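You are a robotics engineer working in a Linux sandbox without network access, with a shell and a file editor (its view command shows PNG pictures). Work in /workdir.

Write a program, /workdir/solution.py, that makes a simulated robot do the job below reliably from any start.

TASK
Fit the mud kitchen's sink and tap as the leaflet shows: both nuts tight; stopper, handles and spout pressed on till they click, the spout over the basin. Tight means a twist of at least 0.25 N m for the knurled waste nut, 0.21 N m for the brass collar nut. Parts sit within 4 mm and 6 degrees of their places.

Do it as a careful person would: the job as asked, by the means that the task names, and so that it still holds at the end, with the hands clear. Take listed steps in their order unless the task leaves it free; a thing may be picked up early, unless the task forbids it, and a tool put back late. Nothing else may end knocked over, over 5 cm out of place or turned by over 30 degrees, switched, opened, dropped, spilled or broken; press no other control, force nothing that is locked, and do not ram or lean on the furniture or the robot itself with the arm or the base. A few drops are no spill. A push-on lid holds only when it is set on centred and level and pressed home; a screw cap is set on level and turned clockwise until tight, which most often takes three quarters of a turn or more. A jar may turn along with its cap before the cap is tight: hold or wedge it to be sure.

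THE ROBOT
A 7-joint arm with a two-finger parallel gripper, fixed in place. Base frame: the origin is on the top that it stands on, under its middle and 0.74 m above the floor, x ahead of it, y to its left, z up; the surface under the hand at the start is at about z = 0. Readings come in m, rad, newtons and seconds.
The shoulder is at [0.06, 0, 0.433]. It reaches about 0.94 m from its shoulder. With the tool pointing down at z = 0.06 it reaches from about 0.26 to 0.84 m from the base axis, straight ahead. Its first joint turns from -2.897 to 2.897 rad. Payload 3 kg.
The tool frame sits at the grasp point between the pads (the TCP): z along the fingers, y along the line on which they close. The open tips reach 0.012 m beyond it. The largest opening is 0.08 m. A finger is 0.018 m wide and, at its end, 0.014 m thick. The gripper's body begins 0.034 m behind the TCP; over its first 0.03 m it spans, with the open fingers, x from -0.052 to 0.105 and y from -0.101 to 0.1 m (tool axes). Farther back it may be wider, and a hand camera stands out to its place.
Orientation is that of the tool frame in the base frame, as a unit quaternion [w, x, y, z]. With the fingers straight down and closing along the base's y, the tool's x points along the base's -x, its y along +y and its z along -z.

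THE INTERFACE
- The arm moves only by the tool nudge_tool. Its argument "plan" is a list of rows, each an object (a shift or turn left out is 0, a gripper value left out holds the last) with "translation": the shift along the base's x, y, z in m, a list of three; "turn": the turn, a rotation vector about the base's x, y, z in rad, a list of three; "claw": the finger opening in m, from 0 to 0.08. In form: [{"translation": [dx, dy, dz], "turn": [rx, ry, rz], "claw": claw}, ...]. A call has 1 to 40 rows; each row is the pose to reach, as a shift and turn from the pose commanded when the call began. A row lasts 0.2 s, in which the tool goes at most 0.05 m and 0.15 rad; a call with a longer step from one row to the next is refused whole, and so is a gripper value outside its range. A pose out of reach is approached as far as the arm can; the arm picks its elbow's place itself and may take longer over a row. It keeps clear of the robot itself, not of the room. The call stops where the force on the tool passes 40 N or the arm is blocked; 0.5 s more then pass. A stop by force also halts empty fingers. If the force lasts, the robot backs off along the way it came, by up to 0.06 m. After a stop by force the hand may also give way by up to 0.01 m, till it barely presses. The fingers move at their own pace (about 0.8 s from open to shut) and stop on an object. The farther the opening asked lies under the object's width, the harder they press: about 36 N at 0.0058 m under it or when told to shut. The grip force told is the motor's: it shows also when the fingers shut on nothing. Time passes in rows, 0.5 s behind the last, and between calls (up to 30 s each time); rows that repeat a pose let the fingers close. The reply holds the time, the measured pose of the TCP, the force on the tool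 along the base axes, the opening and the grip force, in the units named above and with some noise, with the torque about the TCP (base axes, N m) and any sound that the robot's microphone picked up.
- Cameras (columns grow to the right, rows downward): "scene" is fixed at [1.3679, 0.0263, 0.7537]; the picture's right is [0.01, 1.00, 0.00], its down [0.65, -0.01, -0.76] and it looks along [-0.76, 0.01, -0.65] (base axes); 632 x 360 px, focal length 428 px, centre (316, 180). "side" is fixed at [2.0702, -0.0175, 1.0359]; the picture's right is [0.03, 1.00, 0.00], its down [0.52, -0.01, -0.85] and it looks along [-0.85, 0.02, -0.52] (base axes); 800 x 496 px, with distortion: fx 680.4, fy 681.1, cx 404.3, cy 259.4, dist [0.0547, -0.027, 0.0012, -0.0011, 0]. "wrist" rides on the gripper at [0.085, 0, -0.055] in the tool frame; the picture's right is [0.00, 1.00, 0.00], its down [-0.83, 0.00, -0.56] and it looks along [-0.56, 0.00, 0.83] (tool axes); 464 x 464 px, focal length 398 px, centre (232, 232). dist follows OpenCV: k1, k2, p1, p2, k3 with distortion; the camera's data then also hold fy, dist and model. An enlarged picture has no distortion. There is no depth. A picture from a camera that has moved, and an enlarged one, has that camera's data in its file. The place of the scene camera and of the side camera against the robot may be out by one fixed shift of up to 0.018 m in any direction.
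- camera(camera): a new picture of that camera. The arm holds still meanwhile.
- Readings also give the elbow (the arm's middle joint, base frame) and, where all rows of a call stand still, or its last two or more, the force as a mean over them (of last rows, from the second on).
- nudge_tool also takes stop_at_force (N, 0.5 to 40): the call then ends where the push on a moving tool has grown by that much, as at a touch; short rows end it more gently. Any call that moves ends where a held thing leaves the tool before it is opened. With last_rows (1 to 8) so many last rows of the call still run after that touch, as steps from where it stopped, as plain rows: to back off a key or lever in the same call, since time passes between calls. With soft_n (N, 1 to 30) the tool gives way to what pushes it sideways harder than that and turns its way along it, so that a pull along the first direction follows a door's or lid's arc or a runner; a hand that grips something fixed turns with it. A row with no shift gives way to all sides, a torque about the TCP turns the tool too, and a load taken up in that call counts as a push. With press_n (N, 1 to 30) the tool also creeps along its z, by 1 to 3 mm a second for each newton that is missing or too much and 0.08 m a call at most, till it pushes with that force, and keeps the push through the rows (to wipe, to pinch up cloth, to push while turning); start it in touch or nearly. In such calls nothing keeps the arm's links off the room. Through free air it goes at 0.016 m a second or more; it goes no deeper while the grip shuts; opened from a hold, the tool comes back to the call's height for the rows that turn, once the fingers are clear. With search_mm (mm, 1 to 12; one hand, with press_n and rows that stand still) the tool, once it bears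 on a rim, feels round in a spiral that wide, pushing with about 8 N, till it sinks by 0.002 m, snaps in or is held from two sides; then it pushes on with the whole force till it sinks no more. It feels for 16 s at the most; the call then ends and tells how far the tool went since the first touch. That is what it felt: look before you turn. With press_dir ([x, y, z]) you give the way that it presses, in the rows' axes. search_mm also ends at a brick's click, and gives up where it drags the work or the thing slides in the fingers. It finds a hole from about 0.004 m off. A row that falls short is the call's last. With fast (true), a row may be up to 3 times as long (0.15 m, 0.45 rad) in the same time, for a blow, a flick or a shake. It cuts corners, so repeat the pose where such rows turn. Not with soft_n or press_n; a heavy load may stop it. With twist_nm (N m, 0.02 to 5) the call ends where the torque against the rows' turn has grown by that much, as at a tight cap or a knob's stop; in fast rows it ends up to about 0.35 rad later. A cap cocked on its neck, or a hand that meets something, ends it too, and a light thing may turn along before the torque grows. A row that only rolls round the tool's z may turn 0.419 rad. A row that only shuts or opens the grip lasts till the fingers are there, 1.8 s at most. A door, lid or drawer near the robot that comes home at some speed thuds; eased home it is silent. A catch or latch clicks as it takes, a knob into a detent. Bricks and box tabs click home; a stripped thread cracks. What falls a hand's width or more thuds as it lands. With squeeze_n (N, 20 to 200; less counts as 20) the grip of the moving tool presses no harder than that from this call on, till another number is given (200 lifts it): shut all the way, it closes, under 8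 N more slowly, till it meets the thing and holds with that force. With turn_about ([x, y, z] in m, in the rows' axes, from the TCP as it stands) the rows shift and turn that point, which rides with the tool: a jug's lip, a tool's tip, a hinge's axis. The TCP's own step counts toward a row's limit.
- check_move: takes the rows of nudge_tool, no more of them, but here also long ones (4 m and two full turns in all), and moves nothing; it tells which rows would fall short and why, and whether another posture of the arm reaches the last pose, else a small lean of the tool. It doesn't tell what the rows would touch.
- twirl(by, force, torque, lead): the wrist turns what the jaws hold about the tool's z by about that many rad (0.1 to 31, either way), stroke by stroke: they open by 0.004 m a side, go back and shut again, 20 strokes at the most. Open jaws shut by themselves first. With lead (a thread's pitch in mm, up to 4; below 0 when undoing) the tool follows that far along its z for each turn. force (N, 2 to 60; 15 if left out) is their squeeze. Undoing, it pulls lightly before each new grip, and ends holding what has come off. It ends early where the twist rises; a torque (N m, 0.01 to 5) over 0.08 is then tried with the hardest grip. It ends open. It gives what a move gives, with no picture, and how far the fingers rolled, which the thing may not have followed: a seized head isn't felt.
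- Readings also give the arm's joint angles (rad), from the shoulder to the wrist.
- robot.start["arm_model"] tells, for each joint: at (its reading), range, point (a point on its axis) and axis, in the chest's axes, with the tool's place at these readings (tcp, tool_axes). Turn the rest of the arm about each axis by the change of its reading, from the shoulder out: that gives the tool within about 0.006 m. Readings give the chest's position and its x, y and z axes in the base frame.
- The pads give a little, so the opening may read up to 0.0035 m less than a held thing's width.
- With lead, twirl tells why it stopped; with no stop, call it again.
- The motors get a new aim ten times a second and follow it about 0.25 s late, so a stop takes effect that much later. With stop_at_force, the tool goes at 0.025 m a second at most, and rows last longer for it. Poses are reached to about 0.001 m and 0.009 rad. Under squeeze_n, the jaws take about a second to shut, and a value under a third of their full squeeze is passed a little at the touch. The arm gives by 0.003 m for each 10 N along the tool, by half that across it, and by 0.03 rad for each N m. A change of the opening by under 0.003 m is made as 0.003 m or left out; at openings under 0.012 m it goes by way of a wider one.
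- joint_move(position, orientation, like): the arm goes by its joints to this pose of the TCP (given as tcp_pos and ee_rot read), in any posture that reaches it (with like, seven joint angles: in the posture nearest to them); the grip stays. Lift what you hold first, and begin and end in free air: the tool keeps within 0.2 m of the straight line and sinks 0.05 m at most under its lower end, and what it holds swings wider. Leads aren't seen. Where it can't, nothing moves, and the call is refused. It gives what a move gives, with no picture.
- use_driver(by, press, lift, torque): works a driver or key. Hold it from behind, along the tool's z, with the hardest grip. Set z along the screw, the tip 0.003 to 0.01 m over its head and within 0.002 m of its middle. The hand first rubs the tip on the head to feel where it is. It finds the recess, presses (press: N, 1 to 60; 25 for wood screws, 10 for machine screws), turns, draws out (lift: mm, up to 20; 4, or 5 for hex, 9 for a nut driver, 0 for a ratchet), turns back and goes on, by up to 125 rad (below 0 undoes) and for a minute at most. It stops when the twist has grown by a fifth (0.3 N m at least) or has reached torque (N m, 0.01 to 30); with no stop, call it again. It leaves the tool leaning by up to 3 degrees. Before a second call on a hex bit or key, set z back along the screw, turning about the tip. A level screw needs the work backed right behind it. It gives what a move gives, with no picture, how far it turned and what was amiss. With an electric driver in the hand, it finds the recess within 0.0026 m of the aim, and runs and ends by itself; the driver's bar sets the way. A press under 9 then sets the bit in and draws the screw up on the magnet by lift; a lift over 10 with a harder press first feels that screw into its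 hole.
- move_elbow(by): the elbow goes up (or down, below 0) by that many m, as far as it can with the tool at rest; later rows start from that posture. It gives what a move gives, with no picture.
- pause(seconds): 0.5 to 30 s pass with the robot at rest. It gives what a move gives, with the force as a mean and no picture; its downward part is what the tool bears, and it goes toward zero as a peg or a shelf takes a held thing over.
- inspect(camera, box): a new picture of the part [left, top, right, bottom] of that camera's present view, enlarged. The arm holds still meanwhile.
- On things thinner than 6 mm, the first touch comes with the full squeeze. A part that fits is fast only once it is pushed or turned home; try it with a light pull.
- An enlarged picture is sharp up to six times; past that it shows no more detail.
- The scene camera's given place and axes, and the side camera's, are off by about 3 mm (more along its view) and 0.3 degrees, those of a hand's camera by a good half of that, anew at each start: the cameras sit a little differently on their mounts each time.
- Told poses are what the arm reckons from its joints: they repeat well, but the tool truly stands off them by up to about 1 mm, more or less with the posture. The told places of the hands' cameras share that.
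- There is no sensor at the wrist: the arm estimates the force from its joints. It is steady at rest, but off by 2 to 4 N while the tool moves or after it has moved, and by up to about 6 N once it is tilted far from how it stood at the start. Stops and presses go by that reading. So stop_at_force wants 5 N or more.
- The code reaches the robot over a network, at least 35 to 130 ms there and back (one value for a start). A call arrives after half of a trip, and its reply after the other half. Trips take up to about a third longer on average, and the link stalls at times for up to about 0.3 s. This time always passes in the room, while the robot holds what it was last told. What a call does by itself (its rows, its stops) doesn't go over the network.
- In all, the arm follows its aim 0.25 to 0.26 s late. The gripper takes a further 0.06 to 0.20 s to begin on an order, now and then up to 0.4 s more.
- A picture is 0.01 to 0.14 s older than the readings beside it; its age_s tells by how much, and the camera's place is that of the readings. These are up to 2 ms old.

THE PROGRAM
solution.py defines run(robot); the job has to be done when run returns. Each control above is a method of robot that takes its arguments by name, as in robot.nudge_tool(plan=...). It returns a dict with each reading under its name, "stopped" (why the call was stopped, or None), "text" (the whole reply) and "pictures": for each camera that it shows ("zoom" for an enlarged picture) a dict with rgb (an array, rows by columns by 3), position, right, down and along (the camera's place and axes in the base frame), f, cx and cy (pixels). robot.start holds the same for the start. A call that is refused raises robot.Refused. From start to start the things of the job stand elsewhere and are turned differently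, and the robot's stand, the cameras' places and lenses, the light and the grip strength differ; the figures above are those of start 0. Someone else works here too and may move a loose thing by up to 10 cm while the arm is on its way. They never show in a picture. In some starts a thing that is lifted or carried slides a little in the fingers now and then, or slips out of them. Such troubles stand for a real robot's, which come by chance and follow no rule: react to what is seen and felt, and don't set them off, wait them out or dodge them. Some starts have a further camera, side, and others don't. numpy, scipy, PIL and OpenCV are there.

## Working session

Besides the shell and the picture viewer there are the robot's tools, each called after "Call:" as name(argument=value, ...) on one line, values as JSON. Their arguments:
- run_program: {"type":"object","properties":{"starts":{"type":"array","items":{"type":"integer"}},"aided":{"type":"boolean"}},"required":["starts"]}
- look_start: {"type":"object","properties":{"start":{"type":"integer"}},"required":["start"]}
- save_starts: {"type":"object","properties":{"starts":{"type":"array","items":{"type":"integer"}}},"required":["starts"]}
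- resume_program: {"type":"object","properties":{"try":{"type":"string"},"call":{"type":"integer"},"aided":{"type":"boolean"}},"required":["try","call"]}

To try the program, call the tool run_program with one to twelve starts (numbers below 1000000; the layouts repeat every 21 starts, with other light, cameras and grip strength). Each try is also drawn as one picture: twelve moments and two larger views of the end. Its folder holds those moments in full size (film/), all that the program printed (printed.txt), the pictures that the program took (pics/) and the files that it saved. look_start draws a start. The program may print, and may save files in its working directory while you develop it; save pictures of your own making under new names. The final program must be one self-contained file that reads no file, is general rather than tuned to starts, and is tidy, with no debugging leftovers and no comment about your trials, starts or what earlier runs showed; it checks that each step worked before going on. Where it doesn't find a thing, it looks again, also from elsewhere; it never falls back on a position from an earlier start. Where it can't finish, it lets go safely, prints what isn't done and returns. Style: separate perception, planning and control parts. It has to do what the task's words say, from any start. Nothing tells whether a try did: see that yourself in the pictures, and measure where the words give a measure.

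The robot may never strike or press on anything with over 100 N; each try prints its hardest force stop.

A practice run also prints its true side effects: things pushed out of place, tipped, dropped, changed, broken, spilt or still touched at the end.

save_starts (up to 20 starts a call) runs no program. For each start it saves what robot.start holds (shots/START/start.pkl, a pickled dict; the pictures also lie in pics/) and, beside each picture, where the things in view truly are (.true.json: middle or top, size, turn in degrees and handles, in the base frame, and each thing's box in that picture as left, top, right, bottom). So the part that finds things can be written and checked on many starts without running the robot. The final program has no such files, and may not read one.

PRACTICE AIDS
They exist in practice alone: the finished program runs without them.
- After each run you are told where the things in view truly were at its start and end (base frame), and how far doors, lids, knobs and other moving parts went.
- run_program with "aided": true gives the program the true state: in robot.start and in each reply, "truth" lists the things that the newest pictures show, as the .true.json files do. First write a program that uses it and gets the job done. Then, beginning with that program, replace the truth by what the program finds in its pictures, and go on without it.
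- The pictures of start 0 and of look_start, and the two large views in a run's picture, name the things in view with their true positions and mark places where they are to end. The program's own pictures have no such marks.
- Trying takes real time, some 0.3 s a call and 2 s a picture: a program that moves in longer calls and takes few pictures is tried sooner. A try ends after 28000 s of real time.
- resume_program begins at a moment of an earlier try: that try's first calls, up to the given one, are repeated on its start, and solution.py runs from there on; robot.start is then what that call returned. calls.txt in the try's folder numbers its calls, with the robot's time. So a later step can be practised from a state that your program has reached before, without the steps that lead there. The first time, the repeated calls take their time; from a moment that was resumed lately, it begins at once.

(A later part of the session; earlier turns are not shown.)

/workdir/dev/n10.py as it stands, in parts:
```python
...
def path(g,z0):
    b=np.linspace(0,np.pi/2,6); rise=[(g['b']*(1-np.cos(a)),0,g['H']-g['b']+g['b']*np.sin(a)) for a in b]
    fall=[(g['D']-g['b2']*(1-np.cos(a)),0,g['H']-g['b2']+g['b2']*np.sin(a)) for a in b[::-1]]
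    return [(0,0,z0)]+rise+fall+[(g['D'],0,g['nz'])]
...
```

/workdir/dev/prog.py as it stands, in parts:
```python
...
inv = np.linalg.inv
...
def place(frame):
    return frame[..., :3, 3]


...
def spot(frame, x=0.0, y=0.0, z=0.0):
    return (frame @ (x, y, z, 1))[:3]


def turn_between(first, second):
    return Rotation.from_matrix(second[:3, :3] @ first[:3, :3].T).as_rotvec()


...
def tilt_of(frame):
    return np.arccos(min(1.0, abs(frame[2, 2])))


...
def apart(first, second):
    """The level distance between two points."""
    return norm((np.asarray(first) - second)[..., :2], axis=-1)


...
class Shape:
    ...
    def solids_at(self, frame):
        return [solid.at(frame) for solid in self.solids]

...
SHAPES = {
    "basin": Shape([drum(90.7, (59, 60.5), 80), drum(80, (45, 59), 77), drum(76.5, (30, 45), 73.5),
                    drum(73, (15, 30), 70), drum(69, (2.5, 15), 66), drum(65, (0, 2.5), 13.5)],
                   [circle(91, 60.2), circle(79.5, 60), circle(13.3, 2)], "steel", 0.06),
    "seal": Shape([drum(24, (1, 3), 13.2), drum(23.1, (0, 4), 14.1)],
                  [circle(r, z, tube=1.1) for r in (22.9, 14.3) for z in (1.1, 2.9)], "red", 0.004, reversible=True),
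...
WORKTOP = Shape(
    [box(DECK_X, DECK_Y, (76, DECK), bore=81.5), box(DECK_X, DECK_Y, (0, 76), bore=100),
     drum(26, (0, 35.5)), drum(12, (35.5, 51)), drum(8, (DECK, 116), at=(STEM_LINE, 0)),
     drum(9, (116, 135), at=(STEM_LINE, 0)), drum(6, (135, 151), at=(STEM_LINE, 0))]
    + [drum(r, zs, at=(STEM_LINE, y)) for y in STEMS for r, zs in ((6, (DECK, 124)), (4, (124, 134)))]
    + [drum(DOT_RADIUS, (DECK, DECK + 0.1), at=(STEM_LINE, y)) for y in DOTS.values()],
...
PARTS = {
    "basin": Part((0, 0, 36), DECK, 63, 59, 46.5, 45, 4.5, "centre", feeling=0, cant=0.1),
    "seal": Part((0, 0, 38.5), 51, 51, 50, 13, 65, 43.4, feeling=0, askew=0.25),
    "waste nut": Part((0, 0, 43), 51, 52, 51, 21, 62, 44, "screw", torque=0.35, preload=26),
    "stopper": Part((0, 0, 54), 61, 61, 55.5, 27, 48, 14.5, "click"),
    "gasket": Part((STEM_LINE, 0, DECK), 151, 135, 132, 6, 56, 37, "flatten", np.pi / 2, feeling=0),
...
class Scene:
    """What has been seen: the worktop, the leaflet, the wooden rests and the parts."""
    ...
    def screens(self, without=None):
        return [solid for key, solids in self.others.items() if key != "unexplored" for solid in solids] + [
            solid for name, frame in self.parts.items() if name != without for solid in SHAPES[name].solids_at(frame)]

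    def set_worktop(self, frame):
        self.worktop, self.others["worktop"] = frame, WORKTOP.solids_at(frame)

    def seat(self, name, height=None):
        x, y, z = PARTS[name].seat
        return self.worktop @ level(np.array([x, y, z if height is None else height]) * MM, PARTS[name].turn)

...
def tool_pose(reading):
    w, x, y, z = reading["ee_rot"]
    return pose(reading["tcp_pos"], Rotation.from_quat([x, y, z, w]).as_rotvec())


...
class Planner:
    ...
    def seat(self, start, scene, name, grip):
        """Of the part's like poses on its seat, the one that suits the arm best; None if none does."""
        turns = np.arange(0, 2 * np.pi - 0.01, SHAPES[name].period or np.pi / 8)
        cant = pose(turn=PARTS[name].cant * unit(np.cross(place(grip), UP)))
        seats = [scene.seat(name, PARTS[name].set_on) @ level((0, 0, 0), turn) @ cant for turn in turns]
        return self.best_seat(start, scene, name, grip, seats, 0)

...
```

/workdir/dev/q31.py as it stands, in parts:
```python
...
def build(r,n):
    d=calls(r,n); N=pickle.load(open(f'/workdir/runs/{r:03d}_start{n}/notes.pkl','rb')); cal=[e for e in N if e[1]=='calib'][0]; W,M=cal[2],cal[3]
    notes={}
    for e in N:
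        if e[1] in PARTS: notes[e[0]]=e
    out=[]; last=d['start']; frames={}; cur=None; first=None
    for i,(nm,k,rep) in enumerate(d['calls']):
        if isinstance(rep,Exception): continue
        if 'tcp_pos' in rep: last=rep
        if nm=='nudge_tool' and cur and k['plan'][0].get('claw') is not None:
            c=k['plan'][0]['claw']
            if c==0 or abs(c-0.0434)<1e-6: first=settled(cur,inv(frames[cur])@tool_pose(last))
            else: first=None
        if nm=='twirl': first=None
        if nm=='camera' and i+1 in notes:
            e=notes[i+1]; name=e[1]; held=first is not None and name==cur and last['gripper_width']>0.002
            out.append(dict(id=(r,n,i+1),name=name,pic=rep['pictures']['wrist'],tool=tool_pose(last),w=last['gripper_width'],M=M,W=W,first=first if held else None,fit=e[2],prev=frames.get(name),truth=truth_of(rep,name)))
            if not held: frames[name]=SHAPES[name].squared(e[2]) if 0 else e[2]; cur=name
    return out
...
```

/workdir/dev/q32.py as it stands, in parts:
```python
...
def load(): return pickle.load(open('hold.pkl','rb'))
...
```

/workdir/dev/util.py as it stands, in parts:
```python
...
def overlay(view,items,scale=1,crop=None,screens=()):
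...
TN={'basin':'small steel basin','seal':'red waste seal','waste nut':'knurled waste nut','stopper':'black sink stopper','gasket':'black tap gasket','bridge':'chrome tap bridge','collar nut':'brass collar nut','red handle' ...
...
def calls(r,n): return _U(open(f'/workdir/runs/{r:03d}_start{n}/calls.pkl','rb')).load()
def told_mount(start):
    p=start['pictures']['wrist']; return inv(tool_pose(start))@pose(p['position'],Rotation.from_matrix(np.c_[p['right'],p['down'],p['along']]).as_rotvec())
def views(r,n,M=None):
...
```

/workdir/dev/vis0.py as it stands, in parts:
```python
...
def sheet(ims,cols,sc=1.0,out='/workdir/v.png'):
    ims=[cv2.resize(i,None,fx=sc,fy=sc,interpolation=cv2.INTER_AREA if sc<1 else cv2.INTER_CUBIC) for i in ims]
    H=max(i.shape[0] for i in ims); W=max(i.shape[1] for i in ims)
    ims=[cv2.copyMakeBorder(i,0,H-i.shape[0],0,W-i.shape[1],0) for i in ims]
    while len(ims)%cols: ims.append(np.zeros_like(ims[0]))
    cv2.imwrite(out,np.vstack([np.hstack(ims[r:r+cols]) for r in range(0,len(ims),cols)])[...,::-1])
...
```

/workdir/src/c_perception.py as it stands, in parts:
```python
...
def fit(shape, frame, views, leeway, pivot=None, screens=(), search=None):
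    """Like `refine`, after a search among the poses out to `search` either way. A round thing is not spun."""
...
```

View /workdir/v.png

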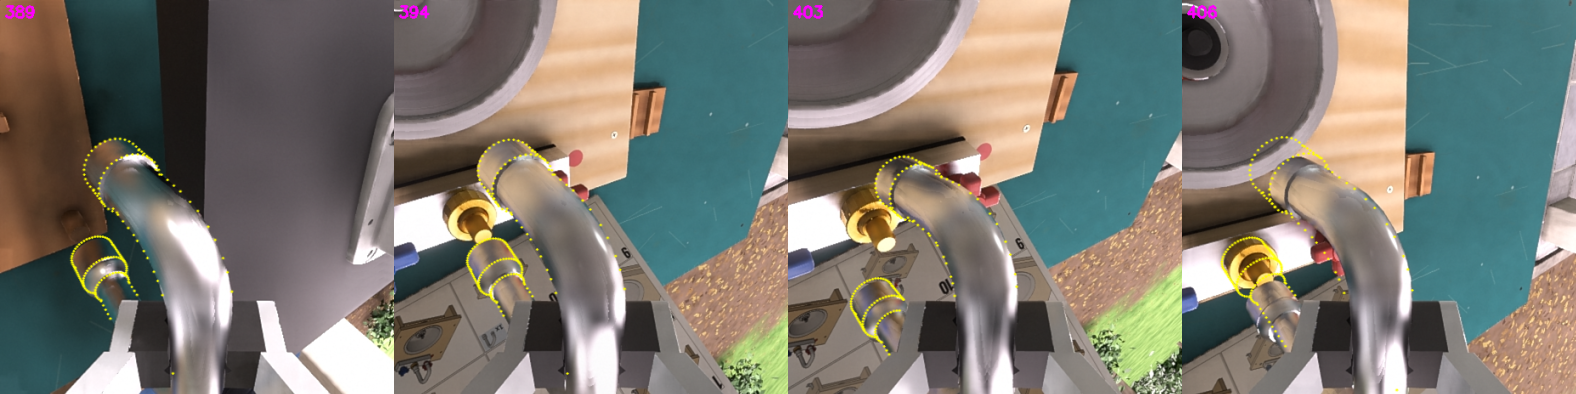

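```bash
cd /workdir/dev; cat > q40.py <<'E'
from util import *
import glob,re
# spout in-hand fits vs truth
for d in sorted(glob.glob('/workdir/runs/06[58]_start*')):
    r,n=map(int,re.findall(r'(\d+)_start(\d+)',d)[0])
    N=pickle.load(open(d+'/notes.pkl','rb')); C=calls(r,n)['calls']
    for e in N:
        if e[1]=='spout' and e[2][2,3]>0.15:
            c=e[0]; rep=C[c-1][2]; tt=rep.get('truth') or C[c-2][2].get('truth')
            tt=tt['things'] if isinstance(tt,dict) else tt
            t=[x for x in tt if x['name']==TN['spout']]
            last=[x[2] for x in C[:c] if isinstance(x[2],dict) and 'tcp_pos' in x[2]][-1]
            T=tool_pose(last); g=inv(e[2])@T
            if t:
                t=t[0]; mid=spot(e[2],0.0412,0,0.0578)
                loc=(np.array(t['centre'])-mid)@e[2][:3,:3]*1e3
                print(r,n,c,'grip',np.round(place(g)*1e3),'zaxis',g[:3,2].round(2),'err',loc.round(1),'tilt fit %.1f true %s'%(np.degrees(tilt_of(e[2])),t['tilt']))
            break
E
python q40.py; python - <<'E'
import sys; sys.path.insert(0,'/workdir/dev')
from util import *
C=calls(68,56)['calls']
for c in (394,403):
    tt=C[c-1][2].get('truth'); tt=tt['things'] if isinstance(tt,dict) else tt
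    print([x for x in tt if x['name']==TN['spout']])
print(C[399][2]['text'][:900])
E
```

```text
65 33 386 grip [ 47.   1. 107.] zaxis [-0.01 -0.58 -0.82] err [-0.4 -0.4  0.4] tilt fit 0.9 true 1
65 34 430 grip [ 48.  -0. 108.] zaxis [-0.   -0.39 -0.92] err [0.1 0.2 2.6] tilt fit 0.4 true 1
65 35 382 grip [ 48.   1. 111.] zaxis [ 0.   -0.56 -0.83] err [-0.2 -1.1  0.9] tilt fit 0.8 true 2
65 36 384 grip [ 49.   1. 107.] zaxis [-0.   -0.72 -0.7 ] err [0.2 0.  2.4] tilt fit 0.4 true 0
65 37 397 grip [ 48.   1. 107.] zaxis [ 0.   -0.72 -0.7 ] err [0.1 0.1 2. ] tilt fit 0.2 true 1
65 38 395 grip [ 48.   0. 107.] zaxis [-0.56 -0.47 -0.68] err [0.1 0.5 1.6] tilt fit 0.3 true 0
65 39 452 grip [ 48.   0. 107.] zaxis [ 0.   -0.72 -0.7 ] err [ 0.3 -1.1  2. ] tilt fit 0.1 true 0
65 40 456 grip [ 48.   1. 107.] zaxis [-0.01 -0.71 -0.7 ] err [-0.3 -0.4  1.8] tilt fit 0.6 true 0
65 42 423 grip [ 49.   0. 107.] zaxis [-0.02 -0.57 -0.82] err [1.5 0.3 2.8] tilt fit 0.1 true 1
65 43 392 grip [ 48.   1. 107.] zaxis [ 0.   -0.72 -0.69] err [0.7 0.3 2.4] tilt fit 0.2 true 0
65 44 399 grip [ 49.   0. 107.] zaxis [ 0.   -0.72 -0.7 ] err [-0.5 -0.5  1.8] tilt fit 0.2 true 1
68 46 405 grip [ 49.   1. 107.] zaxis [-0.   -0.72 -0.7 ] err [-0.1 -0.   1.2] tilt fit 0.9 true 0
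68 47 416 grip [ 48.   0. 107.] zaxis [ 0.   -0.57 -0.83] err [-0.4 -0.1  1.5] tilt fit 0.1 true 0
68 48 398 grip [ 49.  -1. 107.] zaxis [-0.   -0.71 -0.7 ] err [ 0.5 -0.5  1.6] tilt fit 0.3 true 1
68 49 729 grip [ 48.   1. 108.] zaxis [ 0.01 -0.69 -0.73] err [ 0.4 -0.5  1.9] tilt fit 2.8 true 2
68 50 438 grip [ 47.   1. 107.] zaxis [ 0.   -0.51 -0.86] err [0.4 0.3 1.2] tilt fit 3.6 true 3
68 51 503 grip [ 48.   0. 107.] zaxis [ 0.   -0.72 -0.7 ] err [-0.1 -0.1  2.4] tilt fit 0.1 true 1
68 52 493 grip [ 48.   0. 108.] zaxis [-0.56 -0.   -0.83] err [-0.3  0.2  2. ] tilt fit 0.6 true 1
68 53 403 grip [ 48.   0. 108.] zaxis [ 0.   -0.56 -0.83] err [-0.2 -0.9  2.6] tilt fit 0.2 true 0
68 54 433 grip [ -43.   38. -116.] zaxis [ 0.11 -0.31  0.95] err [ 409.7 -161.   -28.9] tilt fit 20.2 true 108
68 55 434 grip [ 48.   0. 107.] zaxis [-0.   -0.39 -0.92] err [ 0.9 -0.8  2.2] tilt fit 0.2 true 0
68 56 394 grip [ 48.   1. 108.] zaxis [ 0.02 -0.56 -0.83] err [1.1 2.4 2.4] tilt fit 1.0 true 1
68 57 409 grip [ 48.   2. 108.] zaxis [ 0.01 -0.69 -0.73] err [0.8 0.3 1.6] tilt fit 2.2 true 1
[{'name': 'swan neck spout', 'centre': [0.447, 0.338, 0.226], 'size': [0.024, 0.107, 0.116], 'yaw': -179.0, 'tilt': 1, 'foot_top_z': [0.168, 0.284]}]
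[{'name': 'swan neck spout', 'centre': [0.444, 0.327, 0.204], 'size': [0.024, 0.107, 0.116], 'yaw': 174.0, 'tilt': 19, 'foot_top_z': [0.132, 0.276]}]
clock: 951.6
tcp_pos: [0.4478, 0.3483, 0.2071]
ee_rot: [0.246, 0.656, 0.696, 0.158]
wrist_force: [2.0, 0.4, 1.4]
mean force: [1.5, 1.2, 6.24]
moment: [0.21, 0.39, -0.04]
gripper_width: 0.0147
grasp_force: 41.9
joint angles: [1.075, 0.311, -0.316, 2.375, -1.288, 0.405, -2.784]
elbow: [0.1641, 0.138, 0.71]
joints allow a turn about the tool's z of: [6.283, -0.873]
the tool went since the first touch: [-0.0006, 0.0017, -0.0497]
chest position: [-0.0, -0.0001, 0.4329]
chest axes: [[1.0, 0.0, 0.0], [0.0, 1.0, 0.0], [0.0, 0.0, 1.0]]
stopped in row 4: it sank and bears again, or is held from two sides; the commanded pose is now the measured one
```

```bash
cd /workdir; for d in runs/05[2-9]_start* runs/06*_start*; do sed -n '/===== spout/,$p' $d/say.txt | awk -v d=$d '/search_mm/{s=1} /set on spout/{print d, (s?"FELT":""), $0; s=0}' ; done | sed 's/  */ /g' | awk '{print}' | grep -c . ; for d in runs/05[2-9]_start* runs/06*_start*; do sed -n '/===== spout/,$p' $d/say.txt | awk -v d=$d '/search_mm/{s=1} /set on spout/{print d, (s?"FELT":""), $0; s=0}' ; done | sed 's/  */ /g' | grep FELT; grep -h -A3 "calibrated\| W " runs/068_start56/say.txt | head -5; python - <<'E'
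import sys; sys.path.insert(0,'/workdir/dev')
from util import *
C=calls(68,56)['calls']
tt=C[393][2].get('truth'); tt=tt['things'] if isinstance(tt,dict) else tt
for x in tt: print(x)
E
```

```text
76
runs/055_start10 FELT * 448 set on spout 129.0481 [-1.101 -0.663 -6.952]
runs/068_start56 FELT * 400 set on spout 107.8827 [-12.594 -0.535 -28.117]
* 27 W [448.4 433.    0. ] [ 0.236  0.221 89.721] mount [ 88.4   0.6 -50.8]
* 27 search basin 0.94 (array([788.9, 424.7,   0. ]), 0)
* 27 search seal 0.91 (array([696.6, 281.5,  15.4]), 0)
* 27 search waste nut 0.95 (array([775. , 196.3,   0. ]), 0)
{'name': 'small steel basin', 'centre': [0.449, 0.434, 0.067], 'size': [0.182, 0.182, 0.061], 'yaw': -91.0, 'tilt': 0, 'foot_top_z': [0.036, 0.097]}
{'name': 'red waste seal', 'centre': [0.45, 0.434, 0.041], 'size': [0.048, 0.048, 0.004], 'yaw': -137.0, 'tilt': 0, 'foot_top_z': [0.039, 0.043]}
{'name': 'black tap gasket', 'centre': [0.45, 0.298, 0.097], 'size': [0.16, 0.038, 0.005], 'yaw': -180.0, 'tilt': 0, 'foot_top_z': [0.094, 0.099]}
{'name': 'chrome tap bridge', 'centre': [0.45, 0.298, 0.109], 'size': [0.16, 0.038, 0.02], 'yaw': 180.0, 'tilt': 0, 'foot_top_z': [0.099, 0.119]}
{'name': 'knurled waste nut', 'centre': [0.45, 0.434, 0.052], 'size': [0.046, 0.046, 0.018], 'yaw': 66.0, 'tilt': 0, 'foot_top_z': [0.043, 0.061]}
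{'name': 'black sink stopper', 'centre': [0.45, 0.434, 0.069], 'size': [0.034, 0.034, 0.029], 'yaw': -56.0, 'tilt': 0, 'foot_top_z': [0.054, 0.083]}
{'name': 'brass collar nut', 'centre': [0.45, 0.298, 0.125], 'size': [0.032, 0.032, 0.013], 'yaw': 63.0, 'tilt': 0, 'foot_top_z': [0.119, 0.132]}
{'name': 'red tap handle', 'centre': [0.508, 0.298, 0.135], 'size': [0.044, 0.044, 0.026], 'yaw': 89.0, 'tilt': 0, 'foot_top_z': [0.122, 0.148]}
{'name': 'blue tap handle', 'centre': [0.392, 0.298, 0.135], 'size': [0.044, 0.044, 0.026], 'yaw': 179.0, 'tilt': 0, 'foot_top_z': [0.122, 0.148]}
{'name': 'swan neck spout', 'centre': [0.447, 0.338, 0.226], 'size': [0.024, 0.107, 0.116], 'yaw': -179.0, 'tilt': 1, 'foot_top_z': [0.168, 0.284]}
{'name': 'leaflet', 'centre': [0.447, 0.048, 0.133], 'size': [0.42, 0.193, 0.265], 'yaw': -170.0, 'tilt': 0, 'foot_top_z': [0.0, 0.265]}
{'name': 'ribbed seal rest', 'centre': [0.697, 0.282, 0.008], 'size': [0.08, 0.06, 0.016], 'yaw': 176.0, 'tilt': 0, 'foot_top_z': [0.0, 0.016]}
```

```bash
cd /workdir/dev; cat > q41.py <<'E'
from util import *
import glob,re
for d in sorted(glob.glob('/workdir/runs/06[58]_start*'))+['/workdir/runs/055_start10']:
    r,n=map(int,re.findall(r'(\d+)_start(\d+)',d)[0])
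    N=pickle.load(open(d+'/notes.pkl','rb')); C=calls(r,n)['calls']
    cal=[e for e in N if e[1]=='calib'][0]; W,M=cal[2],cal[3]
    Vs={v.n:v for v in views(r,n,M)}
    for e in N:
        if e[1]=='spout' and e[2][2,3]>0.15 and apart(place(e[2]),spot(W,-0.136,0))<0.02:
            c=e[0]; v=Vs[c]; rep=C[c-1][2]; tt=rep.get('truth') or C[c-2][2].get('truth')
            tt=tt['things'] if isinstance(tt,dict) else tt
            t=[x for x in tt if x['name']==TN['spout']][0]; col=[x for x in tt if x['name']==TN['collar nut']]
            mid=spot(e[2],0.0412,0,0.0578)
            loc=(np.array(t['centre'])-mid)@W[:3,:3]*1e3
            sc=Scene(); sc.set_worktop(W); 
            for p in list(PARTS)[:9]: sc.parts[p]=sc.seat(p)
            sc.parts['spout']=e[2]
            f,s=fit(SHAPES['collar nut'],sc.parts['collar nut'],[v],(0.002,0.002,0,0,0,0),W,sc.screens('collar nut'),(0.004,0.004,0,0,0,0))
            f2,s2=fit(WORKTOP,W,[v],(0.002,0.002,0,0,0,0),W,[x for p in sc.parts for x in SHAPES[p].solids_at(sc.parts[p])],(0.004,0.004,0,0,0,0))
            cerr=(np.array(col[0]['centre'])-place(sc.parts['collar nut']))@W[:3,:3]*1e3 if col else np.zeros(3)
            print(r,n,c,'spout true-fit',loc[:2].round(1),'collar true-W',cerr[:2].round(1),'| collar seen-W',((place(f)-place(sc.parts['collar nut']))@W[:3,:3]*1e3)[:2].round(1),'%.2f'%s,'worktop',((place(f2)-place(W))@W[:3,:3]*1e3)[:2].round(1),'%.2f'%s2)
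            break
E
python q41.py
```

```text
65 33 386 spout true-fit [-0.4 -0.4] collar true-W [0.1 0.2] | collar seen-W [ 0.4 -0.5] 0.89 worktop [-0.2 -0.2] 0.81
65 34 430 spout true-fit [0.1 0.2] collar true-W [-0.1 -0.2] | collar seen-W [-0.2 -0.5] 0.86 worktop [-0.6 -0.1] 0.81
65 35 382 spout true-fit [-0.2 -1.1] collar true-W [ 0.1 -0.5] | collar seen-W [ 0.4 -0.2] 0.88 worktop [ 0.5 -0.3] 0.95
65 36 384 spout true-fit [0.2 0.1] collar true-W [-0.  -0.6] | collar seen-W [-0.2 -1.1] 0.88 worktop [-0.7 -1.5] 0.76
65 37 397 spout true-fit [0.1 0.1] collar true-W [0.  0.1] | collar seen-W [0.3 0.2] 0.87 worktop [0.8 0.3] 0.71
65 38 395 spout true-fit [0.1 0.5] collar true-W [0.1 0.3] | collar seen-W [ 0.2 -0.1] 0.88 worktop [ 0.5 -0.1] 0.94
65 39 452 spout true-fit [ 0.4 -1.1] collar true-W [ 0.2 -0.1] | collar seen-W [0.  0.7] 0.93 worktop [0.3 0.9] 0.83
65 40 456 spout true-fit [-0.3 -0.3] collar true-W [0.4 0.1] | collar seen-W [0. 0.] 0.00 worktop [0.5 0.4] 0.76
65 42 423 spout true-fit [1.5 0.3] collar true-W [ 0.3 -0.1] | collar seen-W [-0.4 -1.1] 0.83 worktop [-0.4 -0.7] 0.79
65 43 392 spout true-fit [0.7 0.3] collar true-W [0.4 0.1] | collar seen-W [ 0.  -0.5] 0.84 worktop [ 0.1 -0.5] 0.76
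65 44 399 spout true-fit [-0.5 -0.5] collar true-W [-0.9 -0. ] | collar seen-W [-0.5 -0.3] 0.87 worktop [-0.3 -0.3] 0.77
68 46 405 spout true-fit [-0.1 -0. ] collar true-W [ 0.3 -0. ] | collar seen-W [0. 0.] 0.00 worktop [-0.4  1.7] 0.70
68 47 416 spout true-fit [-0.4 -0.1] collar true-W [-0.4 -0.2] | collar seen-W [-0.1  0. ] 0.89 worktop [-0.4 -0. ] 0.94
68 48 398 spout true-fit [ 0.5 -0.5] collar true-W [0.8 0.8] | collar seen-W [0.3 0.2] 0.88 worktop [0.1 0.2] 0.85
68 49 729 spout true-fit [ 0.4 -0.4] collar true-W [-0.4 -0.2] | collar seen-W [-0.2  0. ] 0.95 worktop [-1.4 -0.1] 0.78
68 50 438 spout true-fit [0.4 0.4] collar true-W [0.1 0.2] | collar seen-W [-0. -0.] 0.83 worktop [0.3 0.1] 0.94
68 51 503 spout true-fit [-0.1 -0.2] collar true-W [-0.1  0.4] | collar seen-W [ 0.5 -0.1] 0.87 worktop [ 0.4 -0. ] 0.82
68 52 493 spout true-fit [-0.3  0.2] collar true-W [0.  0.3] | collar seen-W [ 0.1 -0.2] 0.91 worktop [0.1 0.1] 0.99
68 53 403 spout true-fit [-0.2 -0.9] collar true-W [ 0.2 -0.5] | collar seen-W [0.5 0.3] 0.87 worktop [0.7 0.8] 0.77
68 54 444 spout true-fit [-70.7 368. ] collar true-W [ 0.3 -0.1] | collar seen-W [0.5 0.2] 0.91 worktop [0.8 0.3] 0.94
68 55 434 spout true-fit [ 0.9 -0.8] collar true-W [0.6 0.3] | collar seen-W [0.2 0.7] 0.88 worktop [-0.8  1.3] 0.79
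68 56 394 spout true-fit [1.2 2.4] collar true-W [ 1.  -1.6] | collar seen-W [-0.2 -3.1] 0.87 worktop [-2.1 -3.5] 0.92
68 57 409 spout true-fit [0.8 0.3] collar true-W [0.1 0.1] | collar seen-W [-0.1 -0. ] 0.90 worktop [-0.4 -0.1] 0.72
55 10 431 spout true-fit [0.8 1.6] collar true-W [0.3 0. ] | collar seen-W [-6.5 -3.5] 0.86 worktop [-0.2 -0. ] 0.99
```

```bash
cd /workdir/dev; cat > q42.py <<'E'
from util import *
import glob,re
for d in sorted(glob.glob('/workdir/runs/06[58]_start*')):
    r,n=map(int,re.findall(r'(\d+)_start(\d+)',d)[0])
    N=pickle.load(open(d+'/notes.pkl','rb')); D=calls(r,n); M0=told_mount(D['start'])
    cal=[e for e in N if e[1]=='calib'][0]; W,M=cal[2],cal[3]
    dM=inv(M0)@M
    print(r,n,'told',place(M0)*1e3,'dM',place(dM)*1e3,turn_between(np.eye(4),dM)*1e3,'Wtilt',W[:2,2]*1e3,'f',D['start']['pictures']['wrist']['f'])
E
python q42.py; grep -n "^\*\|^#" ../runs/068_start56/say.txt | sed 's/  */ /g' | cut -c1-150 | sed -n 1,90p
```

```text
65 33 told [ 85.8  -0.1 -55.7] dM [ 0.38 -1.36  3.65] [-2.2   2.28  1.4 ] Wtilt [-1.12 -2.19] f 397.8
65 34 told [ 86.4   0.5 -56.2] dM [-2.02  1.01  6.23] [-1.43  0.35  1.25] Wtilt [ 0.16 -1.07] f 397.8
65 35 told [ 85.2   -1.23 -55.6 ] dM [1.98 0.41 1.63] [-1.76 -0.62  3.02] Wtilt [-0.26  0.17] f 397.8
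65 36 told [ 86.3    0.17 -56.2 ] dM [ 0.17 -0.15  3.15] [-5.12 -1.56 -3.96] Wtilt [-0.54 -0.95] f 397.8
65 37 told [ 84.9  -0.9 -55.8] dM [-0.94 -1.18 -5.44] [ 2.02 -3.54  0.42] Wtilt [0.01 0.28] f 397.8
65 38 told [ 85.19   1.29 -56.37] dM [-2.3   0.24  0.35] [-2.39 -1.35 -2.66] Wtilt [-0.14  0.2 ] f 397.8
65 39 told [ 85.8   -0.63 -55.8 ] dM [ 1.11 -1.14  3.1 ] [-0.4   3.49 -0.44] Wtilt [-1.   -0.02] f 397.8
65 40 told [ 85.9   -0.57 -55.6 ] dM [ 0.98 -0.13 -0.61] [3.33 2.94 1.56] Wtilt [ 0.04 -1.44] f 397.8
65 42 told [ 84.41   0.63 -55.93] dM [-1.29 -0.87  2.22] [ 0.24  0.52 -0.86] Wtilt [-0.04 -0.96] f 397.8
65 43 told [ 84.8  -1.  -55.8] dM [ 0.05 -1.18 -0.19] [ 0.19 -0.14 -0.15] Wtilt [0.6 0.1] f 397.8
65 44 told [ 84.2   -1.04 -56.  ] dM [ 0.24 -2.17  1.07] [-1.22  1.54 -3.05] Wtilt [-0.98  1.07] f 397.8
65 45 told [ 84.6   -0.93 -55.8 ] dM [-0.54 -2.64  0.6 ] [-0.21 -3.63  1.7 ] Wtilt [-0.05 -0.21] f 397.8
68 46 told [ 85.5   1.1 -55.9] dM [ 0.24 -1.12  0.76] [-4.17  5.05 -0.75] Wtilt [-0.59  1.24] f 397.8
68 47 told [ 85.3  -0.7 -55.6] dM [-0.   -0.74  0.12] [ 4.71  2.06 -2.87] Wtilt [-0.83 -2.04] f 397.8
68 48 told [ 85.71  -0.91 -55.93] dM [ 0.17 -0.74  0.24] [-3.82  5.07  2.53] Wtilt [2.43 2.36] f 397.8
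68 49 told [ 84.4   -0.13 -55.9 ] dM [ 0.17 -2.54 -1.2 ] [0.73 1.4  2.92] Wtilt [-1.   -0.76] f 397.8
68 50 told [ 83.91  -0.12 -55.83] dM [ 0.57 -2.24 -0.05] [ 2.73 -0.89  3.31] Wtilt [-0.67 -0.51] f 397.8
68 51 told [ 84.2   0.9 -56.2] dM [-1.15 -1.7  -1.51] [-0.8   0.72  1.58] Wtilt [-1.58  0.85] f 397.8
68 52 told [ 86.1  -0.2 -56. ] dM [-0.13  0.33  2.92] [ 1.05  2.14 -4.19] Wtilt [-1.07 -0.43] f 397.8
68 53 told [ 84.2   0.3 -56.2] dM [-1.09 -1.56  2.33] [-1.7  -0.4   3.91] Wtilt [0.23 1.15] f 397.8
68 54 told [ 85.    1.2 -56.4] dM [-2.04 -1.04  2.71] [-0.15  2.27  2.82] Wtilt [-0.24 -1.01] f 397.8
68 55 told [ 85.5    0.77 -55.9 ] dM [-1.06 -2.4   4.42] [ 2.44  3.17 -0.71] Wtilt [-0.49 -1.45] f 397.8
68 56 told [ 84.15  -0.32 -55.73] dM [ 0.92 -6.25  1.7 ] [-7.43 -2.38  3.32] Wtilt [ 5.09 -0.18] f 397.8
68 57 told [ 84.4   0.8 -55.6] dM [-0.73 -0.84  1.69] [-1.28  1.15 -3.23] Wtilt [-0.97 -1.21] f 397.8
7:* 14 leaflet 0.84 [427.5 141.5 0. ]
13:* 27 W [448.4 433. 0. ] [ 0.236 0.221 89.721] mount [ 88.4 0.6 -50.8]
14:* 27 search basin 0.94 (array([788.9, 424.7, 0. ]), 0)
15:* 27 search seal 0.91 (array([696.6, 281.5, 15.4]), 0)
16:* 27 search waste nut 0.95 (array([775. , 196.3, 0. ]), 0)
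17:* 27 search stopper 0.85 (array([778.2, 282.7, 0. ]), 0)
18:* 27 search gasket 0.74 (array([ 97.4, 304.7, 20. ]), 179)
19:* 27 search bridge 0.85 (array([148.4, 410.6, 0. ]), 170)
20:* 27 search collar nut 0.91 (array([230.8, 502.8, 0. ]), 0)
21:* 27 search red handle 0.86 (array([156.5, 510.1, 0. ]), 59)
22:* 27 search blue handle 0.87 (array([ 56.7, 488.2, 0. ]), 20)
23:* 27 search spout 0.68 (array([ -5.1, 257.5, 10.4]), -1)
28:* 32 confirm basin sup 0.70 col 0.93 [790.3 425.7 0. ] d [1.4 1. 0. ] r [0. 0. 0.]
31:* 36 confirm basin sup 0.77 col 0.93 [788.9 426. 0. ] d [-1.5 0.3 0. ] r [0. 0. 0.]
34:* 40 confirm basin sup 0.83 col 0.85 [784. 421.3 31.9] d [ 0.7 -0.3 2.7] r [-0.006 -0.032 -0.003]
37:* 44 confirm basin sup 0.78 col 0.93 [448. 433.3 106.5] d [-0.5 0.1 -2.3] r [0.009 0.03 0. ]
38:# the basin has moved in the fingers; trying again
40:* 47 confirm basin sup 0.78 col 0.96 [449.4 433.1 148.3] d [ 0.7 -0.1 1.9] r [-0.003 -0.026 0.001]
43:* 51 confirm basin sup 0.76 col 0.93 [448.4 431.4 107.4] d [-0.7 -0.1 -2. ] r [ 0.003 0.027 -0.002]
50:* 57 set on basin 56.8097 [ 0.852 0.136 -2.133]
55:* 63 confirm basin sup 0.85 col 1.00 [448. 434.6 34.4] d [ 1.5 0.6 -13.1] r [-0.004 -0.013 0. ]
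56:* 63 inspect basin [ 0.002 -0.002 0.014]
57:# the basin is fitted
62:* 68 confirm seal sup 0.88 col 0.94 [694.8 280.6 15.4] d [-1.9 -0.8 0. ] r [0. 0. 0.]
65:* 72 confirm seal sup 0.69 col 0.79 [694.3 280.1 15.4] d [-0.5 -0.5 0. ] r [0. 0. 0.]
68:* 76 confirm seal sup 0.76 col 0.80 [694.2 280.4 55.9] d [-0.5 -0.1 -0. ] r [-0.017 -0.003 -2.613]
71:* 80 confirm seal sup 0.77 col 0.82 [448.3 432.7 66. ] d [0.1 0. 0. ] r [-0.005 -0.002 -0. ]
77:* 85 set on seal 50.0493 [ 0.148 -0.218 0.049]
82:* 91 confirm seal sup 0.94 col 0.88 [450.2 431.6 45.2] d [-1.4 -1.5 0.9] r [-0.164 0.186 -0.006]
83:* 91 inspect seal [0.002 0.007 0.247]
84:# the seal is fitted
88:* 95 confirm waste nut sup 0.87 col 0.94 [775.2 197.3 0. ] d [0.2 1. 0. ] r [0. 0. 0.]
91:* 99 confirm waste nut sup 0.75 col 0.88 [774.3 197.5 0. ] d [-0.9 0.2 0. ] r [0. 0. 0.]
95:* 104 confirm waste nut sup 0.91 col 1.00 [775. 196.9 39.4] d [ 0.3 -0.4 -0.5] r [ 0. 0.005 -0. ]
99:* 109 confirm waste nut sup 0.89 col 1.00 [448.5 433.2 66. ] d [-0. 0. 0.] r [ 0.001 -0.001 0. ]
105:* 114 set on waste nut 48.0523 [-0.199 0.91 -2.948]
111:* 119 screwed waste nut 47.1539 the twist at the wrist rose to the torque asked for
116:* 125 confirm waste nut sup 0.89 col 0.99 [449.1 431.9 42.4] d [-1.1 -0.5 -4.6] r [ 0.008 0.006 -0. ]
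117:* 125 inspect waste nut [ 0.001 -0.001 0.01 ]
118:# the waste nut is fitted
122:* 129 confirm stopper sup 0.71 col 0.85 [778.7 283.5 0. ] d [0.5 0.8 0. ] r [0. 0. 0.]
125:* 133 confirm stopper sup 0.56 col 0.84 [777.4 283.5 0. ] d [-1.3 0. 0. ] r [0. 0. 0.]
128:* 137 confirm stopper sup 0.73 col 0.97 [779.8 283.7 38.8] d [ 2. -0.2 -1.3] r [-0.018 -0.018 0. ]
131:* 141 confirm stopper sup 0.85 col 1.00 [448.1 431.4 77.2] d [-1.3 0.6 0.6] r [ 0.018 0.016 -0. ]
137:* 146 set on stopper 57.9699 [-0.961 -0.779 2.47 ]
139:* 147 pressed stopper 57.6685 16 0
141:* 148 pressed stopper 53.1706 24 1
146:* 154 confirm stopper sup 0.69 col 0.92 [449. 432.4 53.1] d [-0.6 -0.3 -1.6] r [-0. -0.016 0. ]
147:* 154 inspect stopper [ 0.001 -0.001 0.016]
148:# the stopper is fitted
153:* 159 confirm gasket sup 0.83 col 0.84 [ 97.7 305.8 20. ] d [-0.3 -1.1 0. ] r [0. 0. 0.005]
156:* 163 confirm gasket sup 0.74 col 0.82 [ 96.7 305.7 20. ] d [0.9 0.1 0. ] r [ 0. 0. -0.008]
160:* 168 confirm gasket sup 0.82 col 0.93 [ 96.8 306.2 58.3] d [-0.2 -0.6 -1.9] r [0.003 0.02 0.002]
163:* 172 confirm gasket sup 0.84 col 0.83 [448.4 296.8 167.8] d [0.1 0.2 1.9] r [-0.004 -0.023 -0.001]
170:* 178 set on gasket 132.3334 [ 0.179 -0.657 0.333]
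174:* 183 confirm gasket sup 0.94 col 0.82 [449.8 297. 131.4] d [-1.6 0.7 -0.9] r [-0.004 -0.005 -0.003]
177:* 187 confirm gasket sup 0.87 col 0.88 [449.4 296.9 131.3] d [ 0.4 0.1 -0. ] r [ 0. -0.004 -0.001]
192:* 201 pushed 113.353
193:* 203 confirm gasket sup 0.83 col 0.94 [448.7 297.5 113.3] d [-0.1 -0.6 0.3] r [ 0.01 0.034 -0.004]
208:* 217 flatten 0.1203 7.8024
224:* 232 flatten 0.114 33.6326
236:* 243 flatten 0.1122 18.7862
240:* 248 confirm gasket sup 0.97 col 0.76 [448.2 298.4 94.7] d [ 0. -1.4 -18.3] r [0.001 0.007 0.003]
241:* 248 inspect gasket [0.001 0.001 0.007]
242:# the gasket is fitted
246:* 252 confirm bridge sup 0.86 col 0.90 [151.9 408.7 0. ] d [-3.8 1.2 0. ] r [ 0. 0. -0.004]
249:* 256 confirm bridge sup 0.53 col 0.82 [153.9 408.7 0. ] d [-2. -0.4 0. ] r [0. 0. 0.013]
253:* 261 confirm bridge sup 0.88 col 0.98 [151.2 409. 38.3] d [ 2.5 0.6 -2. ] r [ 0.01 -0.008 -0.013]
256:* 265 confirm bridge sup 0.84 col 0.98 [448.1 296.8 165.7] d [-0.1 -0.3 0.4] r [-0.025 -0.001 0.002]
264:* 272 set on bridge 98.6729 [-2.802 0.334 -0.327]
269:* 278 confirm bridge sup 0.93 col 0.94 [447.8 298. 99.3] d [ 0.5 -1. 0.3] r [0.015 0.004 0.002]
270:* 278 inspect bridge [0.001 0. 0.016]
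271:# the bridge is fitted
277:* 284 confirm collar nut sup 0.93 col 0.95 [230.4 502.6 0. ] d [-0.4 -0.2 0. ] r [0. 0. 0.]
280:* 288 confirm collar nut sup 0.89 col 0.86 [229.6 502.6 0. ] d [-0.8 0.1 0. ] r [0. 0. 0.]
283:* 292 confirm collar nut sup 0.90 col 0.92 [229.1 502.8 39.7] d [ 0.1 0.6 -0.3] r [-0.001 0.005 -0. ]
287:* 297 confirm collar nut sup 0.92 col 0.84 [448.8 296.9 165.9] d [ 0.1 0. -0.1] r [0. 0. 0.]
294:* 303 set on collar nut 127.7625 [-0.444 0.204 -0.237]
302:* 310 screwed collar nut 123.7621 the twist at the wrist rose to the torque asked for
308:* 317 confirm collar nut sup 0.94 col 0.92 [448.8 297.2 117. ] d [ 0.2 -0.5 -6.5] r [-0.005 0.001 -0. ]
309:* 317 inspect collar nut [ 0.001 -0.002 0.005]
310:# the collar nut is fitted
315:* 322 confirm red handle sup 0.70 col 0.86 [158.8 507.5 0. ] d [-1.1 -3.4 0. ] r [0. 0. 0.021]
318:* 326 confirm red handle sup 0.49 col 0.86 [159.7 505.8 0. ] d [-1. -1.6 0. ] r [ 0. 0. -0.012]
322:* 331 confirm red handle sup 0.58 col 0.97 [159.3 505.9 39.4] d [ 0.3 0.1 -0.2] r [-0. -0.002 -0. ]
325:* 335 confirm red handle sup 0.60 col 0.95 [507.3 298.7 148.1] d [ 1.2 1.6 -0.8] r [ 0.014 -0.005 0.024]
331:* 340 set on red handle 123.5193 [-0.291 -0.58 0.019]
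333:* 341 pressed red handle 123.4193 16 0
335:* 342 pressed red handle 121.6169 24 1
340:* 348 confirm red handle sup 0.76 col 0.89 [506.7 297.4 120.2] d [ 0.7 -0.3 -2.2] r [ 0.004 0. -0.005]
```

```bash
cd /workdir/dev; cat > q43.py <<'E'
from util import *
r,n=68,56
N=pickle.load(open(f'/workdir/runs/{r:03d}_start{n}/notes.pkl','rb'))
cal=[e for e in N if e[1]=='calib'][0]; W,M=cal[2],cal[3]
Vs=[v for v in views(r,n,M) if v.n<=cal[0]]
ims=[]
for v in Vs:
    im=overlay(v,[(WORKTOP,W)]); cv2.putText(im,str(v.n),(5,20),0,0.6,(255,0,255),2); ims.append(im)
sheet(ims,4,1)
E
python q43.py; sed -n 1,14p ../runs/068_start56/say.txt | cut -c1-150
```

```text
   1 nudge 11  t3 [488.2 260.3 486.7] F [-1.5, 1.4, -0.9] w 0.08 q3 -0.43 q5 0.30
   2 joint 0  t4 [488.4 260.4 486.9] F [-0.2, 0.8, -0.3] w 0.08 q3 -0.00 q5 0.25
   5 nudge 15  t10 [781.5 317.1 465.4] F [-1.0, 0.8, -0.8] w 0.08 q3 -0.12 q5 0.69
   8 nudge 12  t15 [485.8 220.9 466.5] F [-0.6, 1.6, -0.5] w 0.08 q3 -0.03 q5 0.38
   11 nudge 11  t19 [186.4 360.7 466.8] F [0.5, 0.3, 0.1] w 0.08 q3 0.27 q5 0.71
   12 joint 0  t20 [186.7 360.6 466. ] F [-1.6, 1.0, -0.8] w 0.08 q3 0.02 q5 0.61
* 14 leaflet 0.84 [427.5 141.5   0. ]
   15 nudge 19  t27 [450.8 305.3 265. ] F [-0.8, 0.6, 0.1] w 0.08 q3 -0.13 q5 -0.04
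   18 nudge 13  t31 [511.  365.8 263.7] F [0.9, 0.6, 1.3] w 0.08 q3 0.04 q5 -0.07
   21 nudge 7  t35 [493.4 407.9 264.6] F [0.4, 0.9, -0.8] w 0.08 q3 0.18 q5 -0.08
   24 nudge 21  t41 [428.2 383.1 264.8] F [0.1, 0.2, -0.3] w 0.08 q3 -0.13 q5 0.07
   25 nudge 12  t44 [391.8 365.6 264.2] F [0.3, 0.4, -0.2] w 0.08 q3 -0.21 q5 0.10
* 27 W [448.4 433.    0. ] [ 0.236  0.221 89.721] mount [ 88.4   0.6 -50.8]
* 27 search basin 0.94 (array([788.9, 424.7,   0. ]), 0)
```

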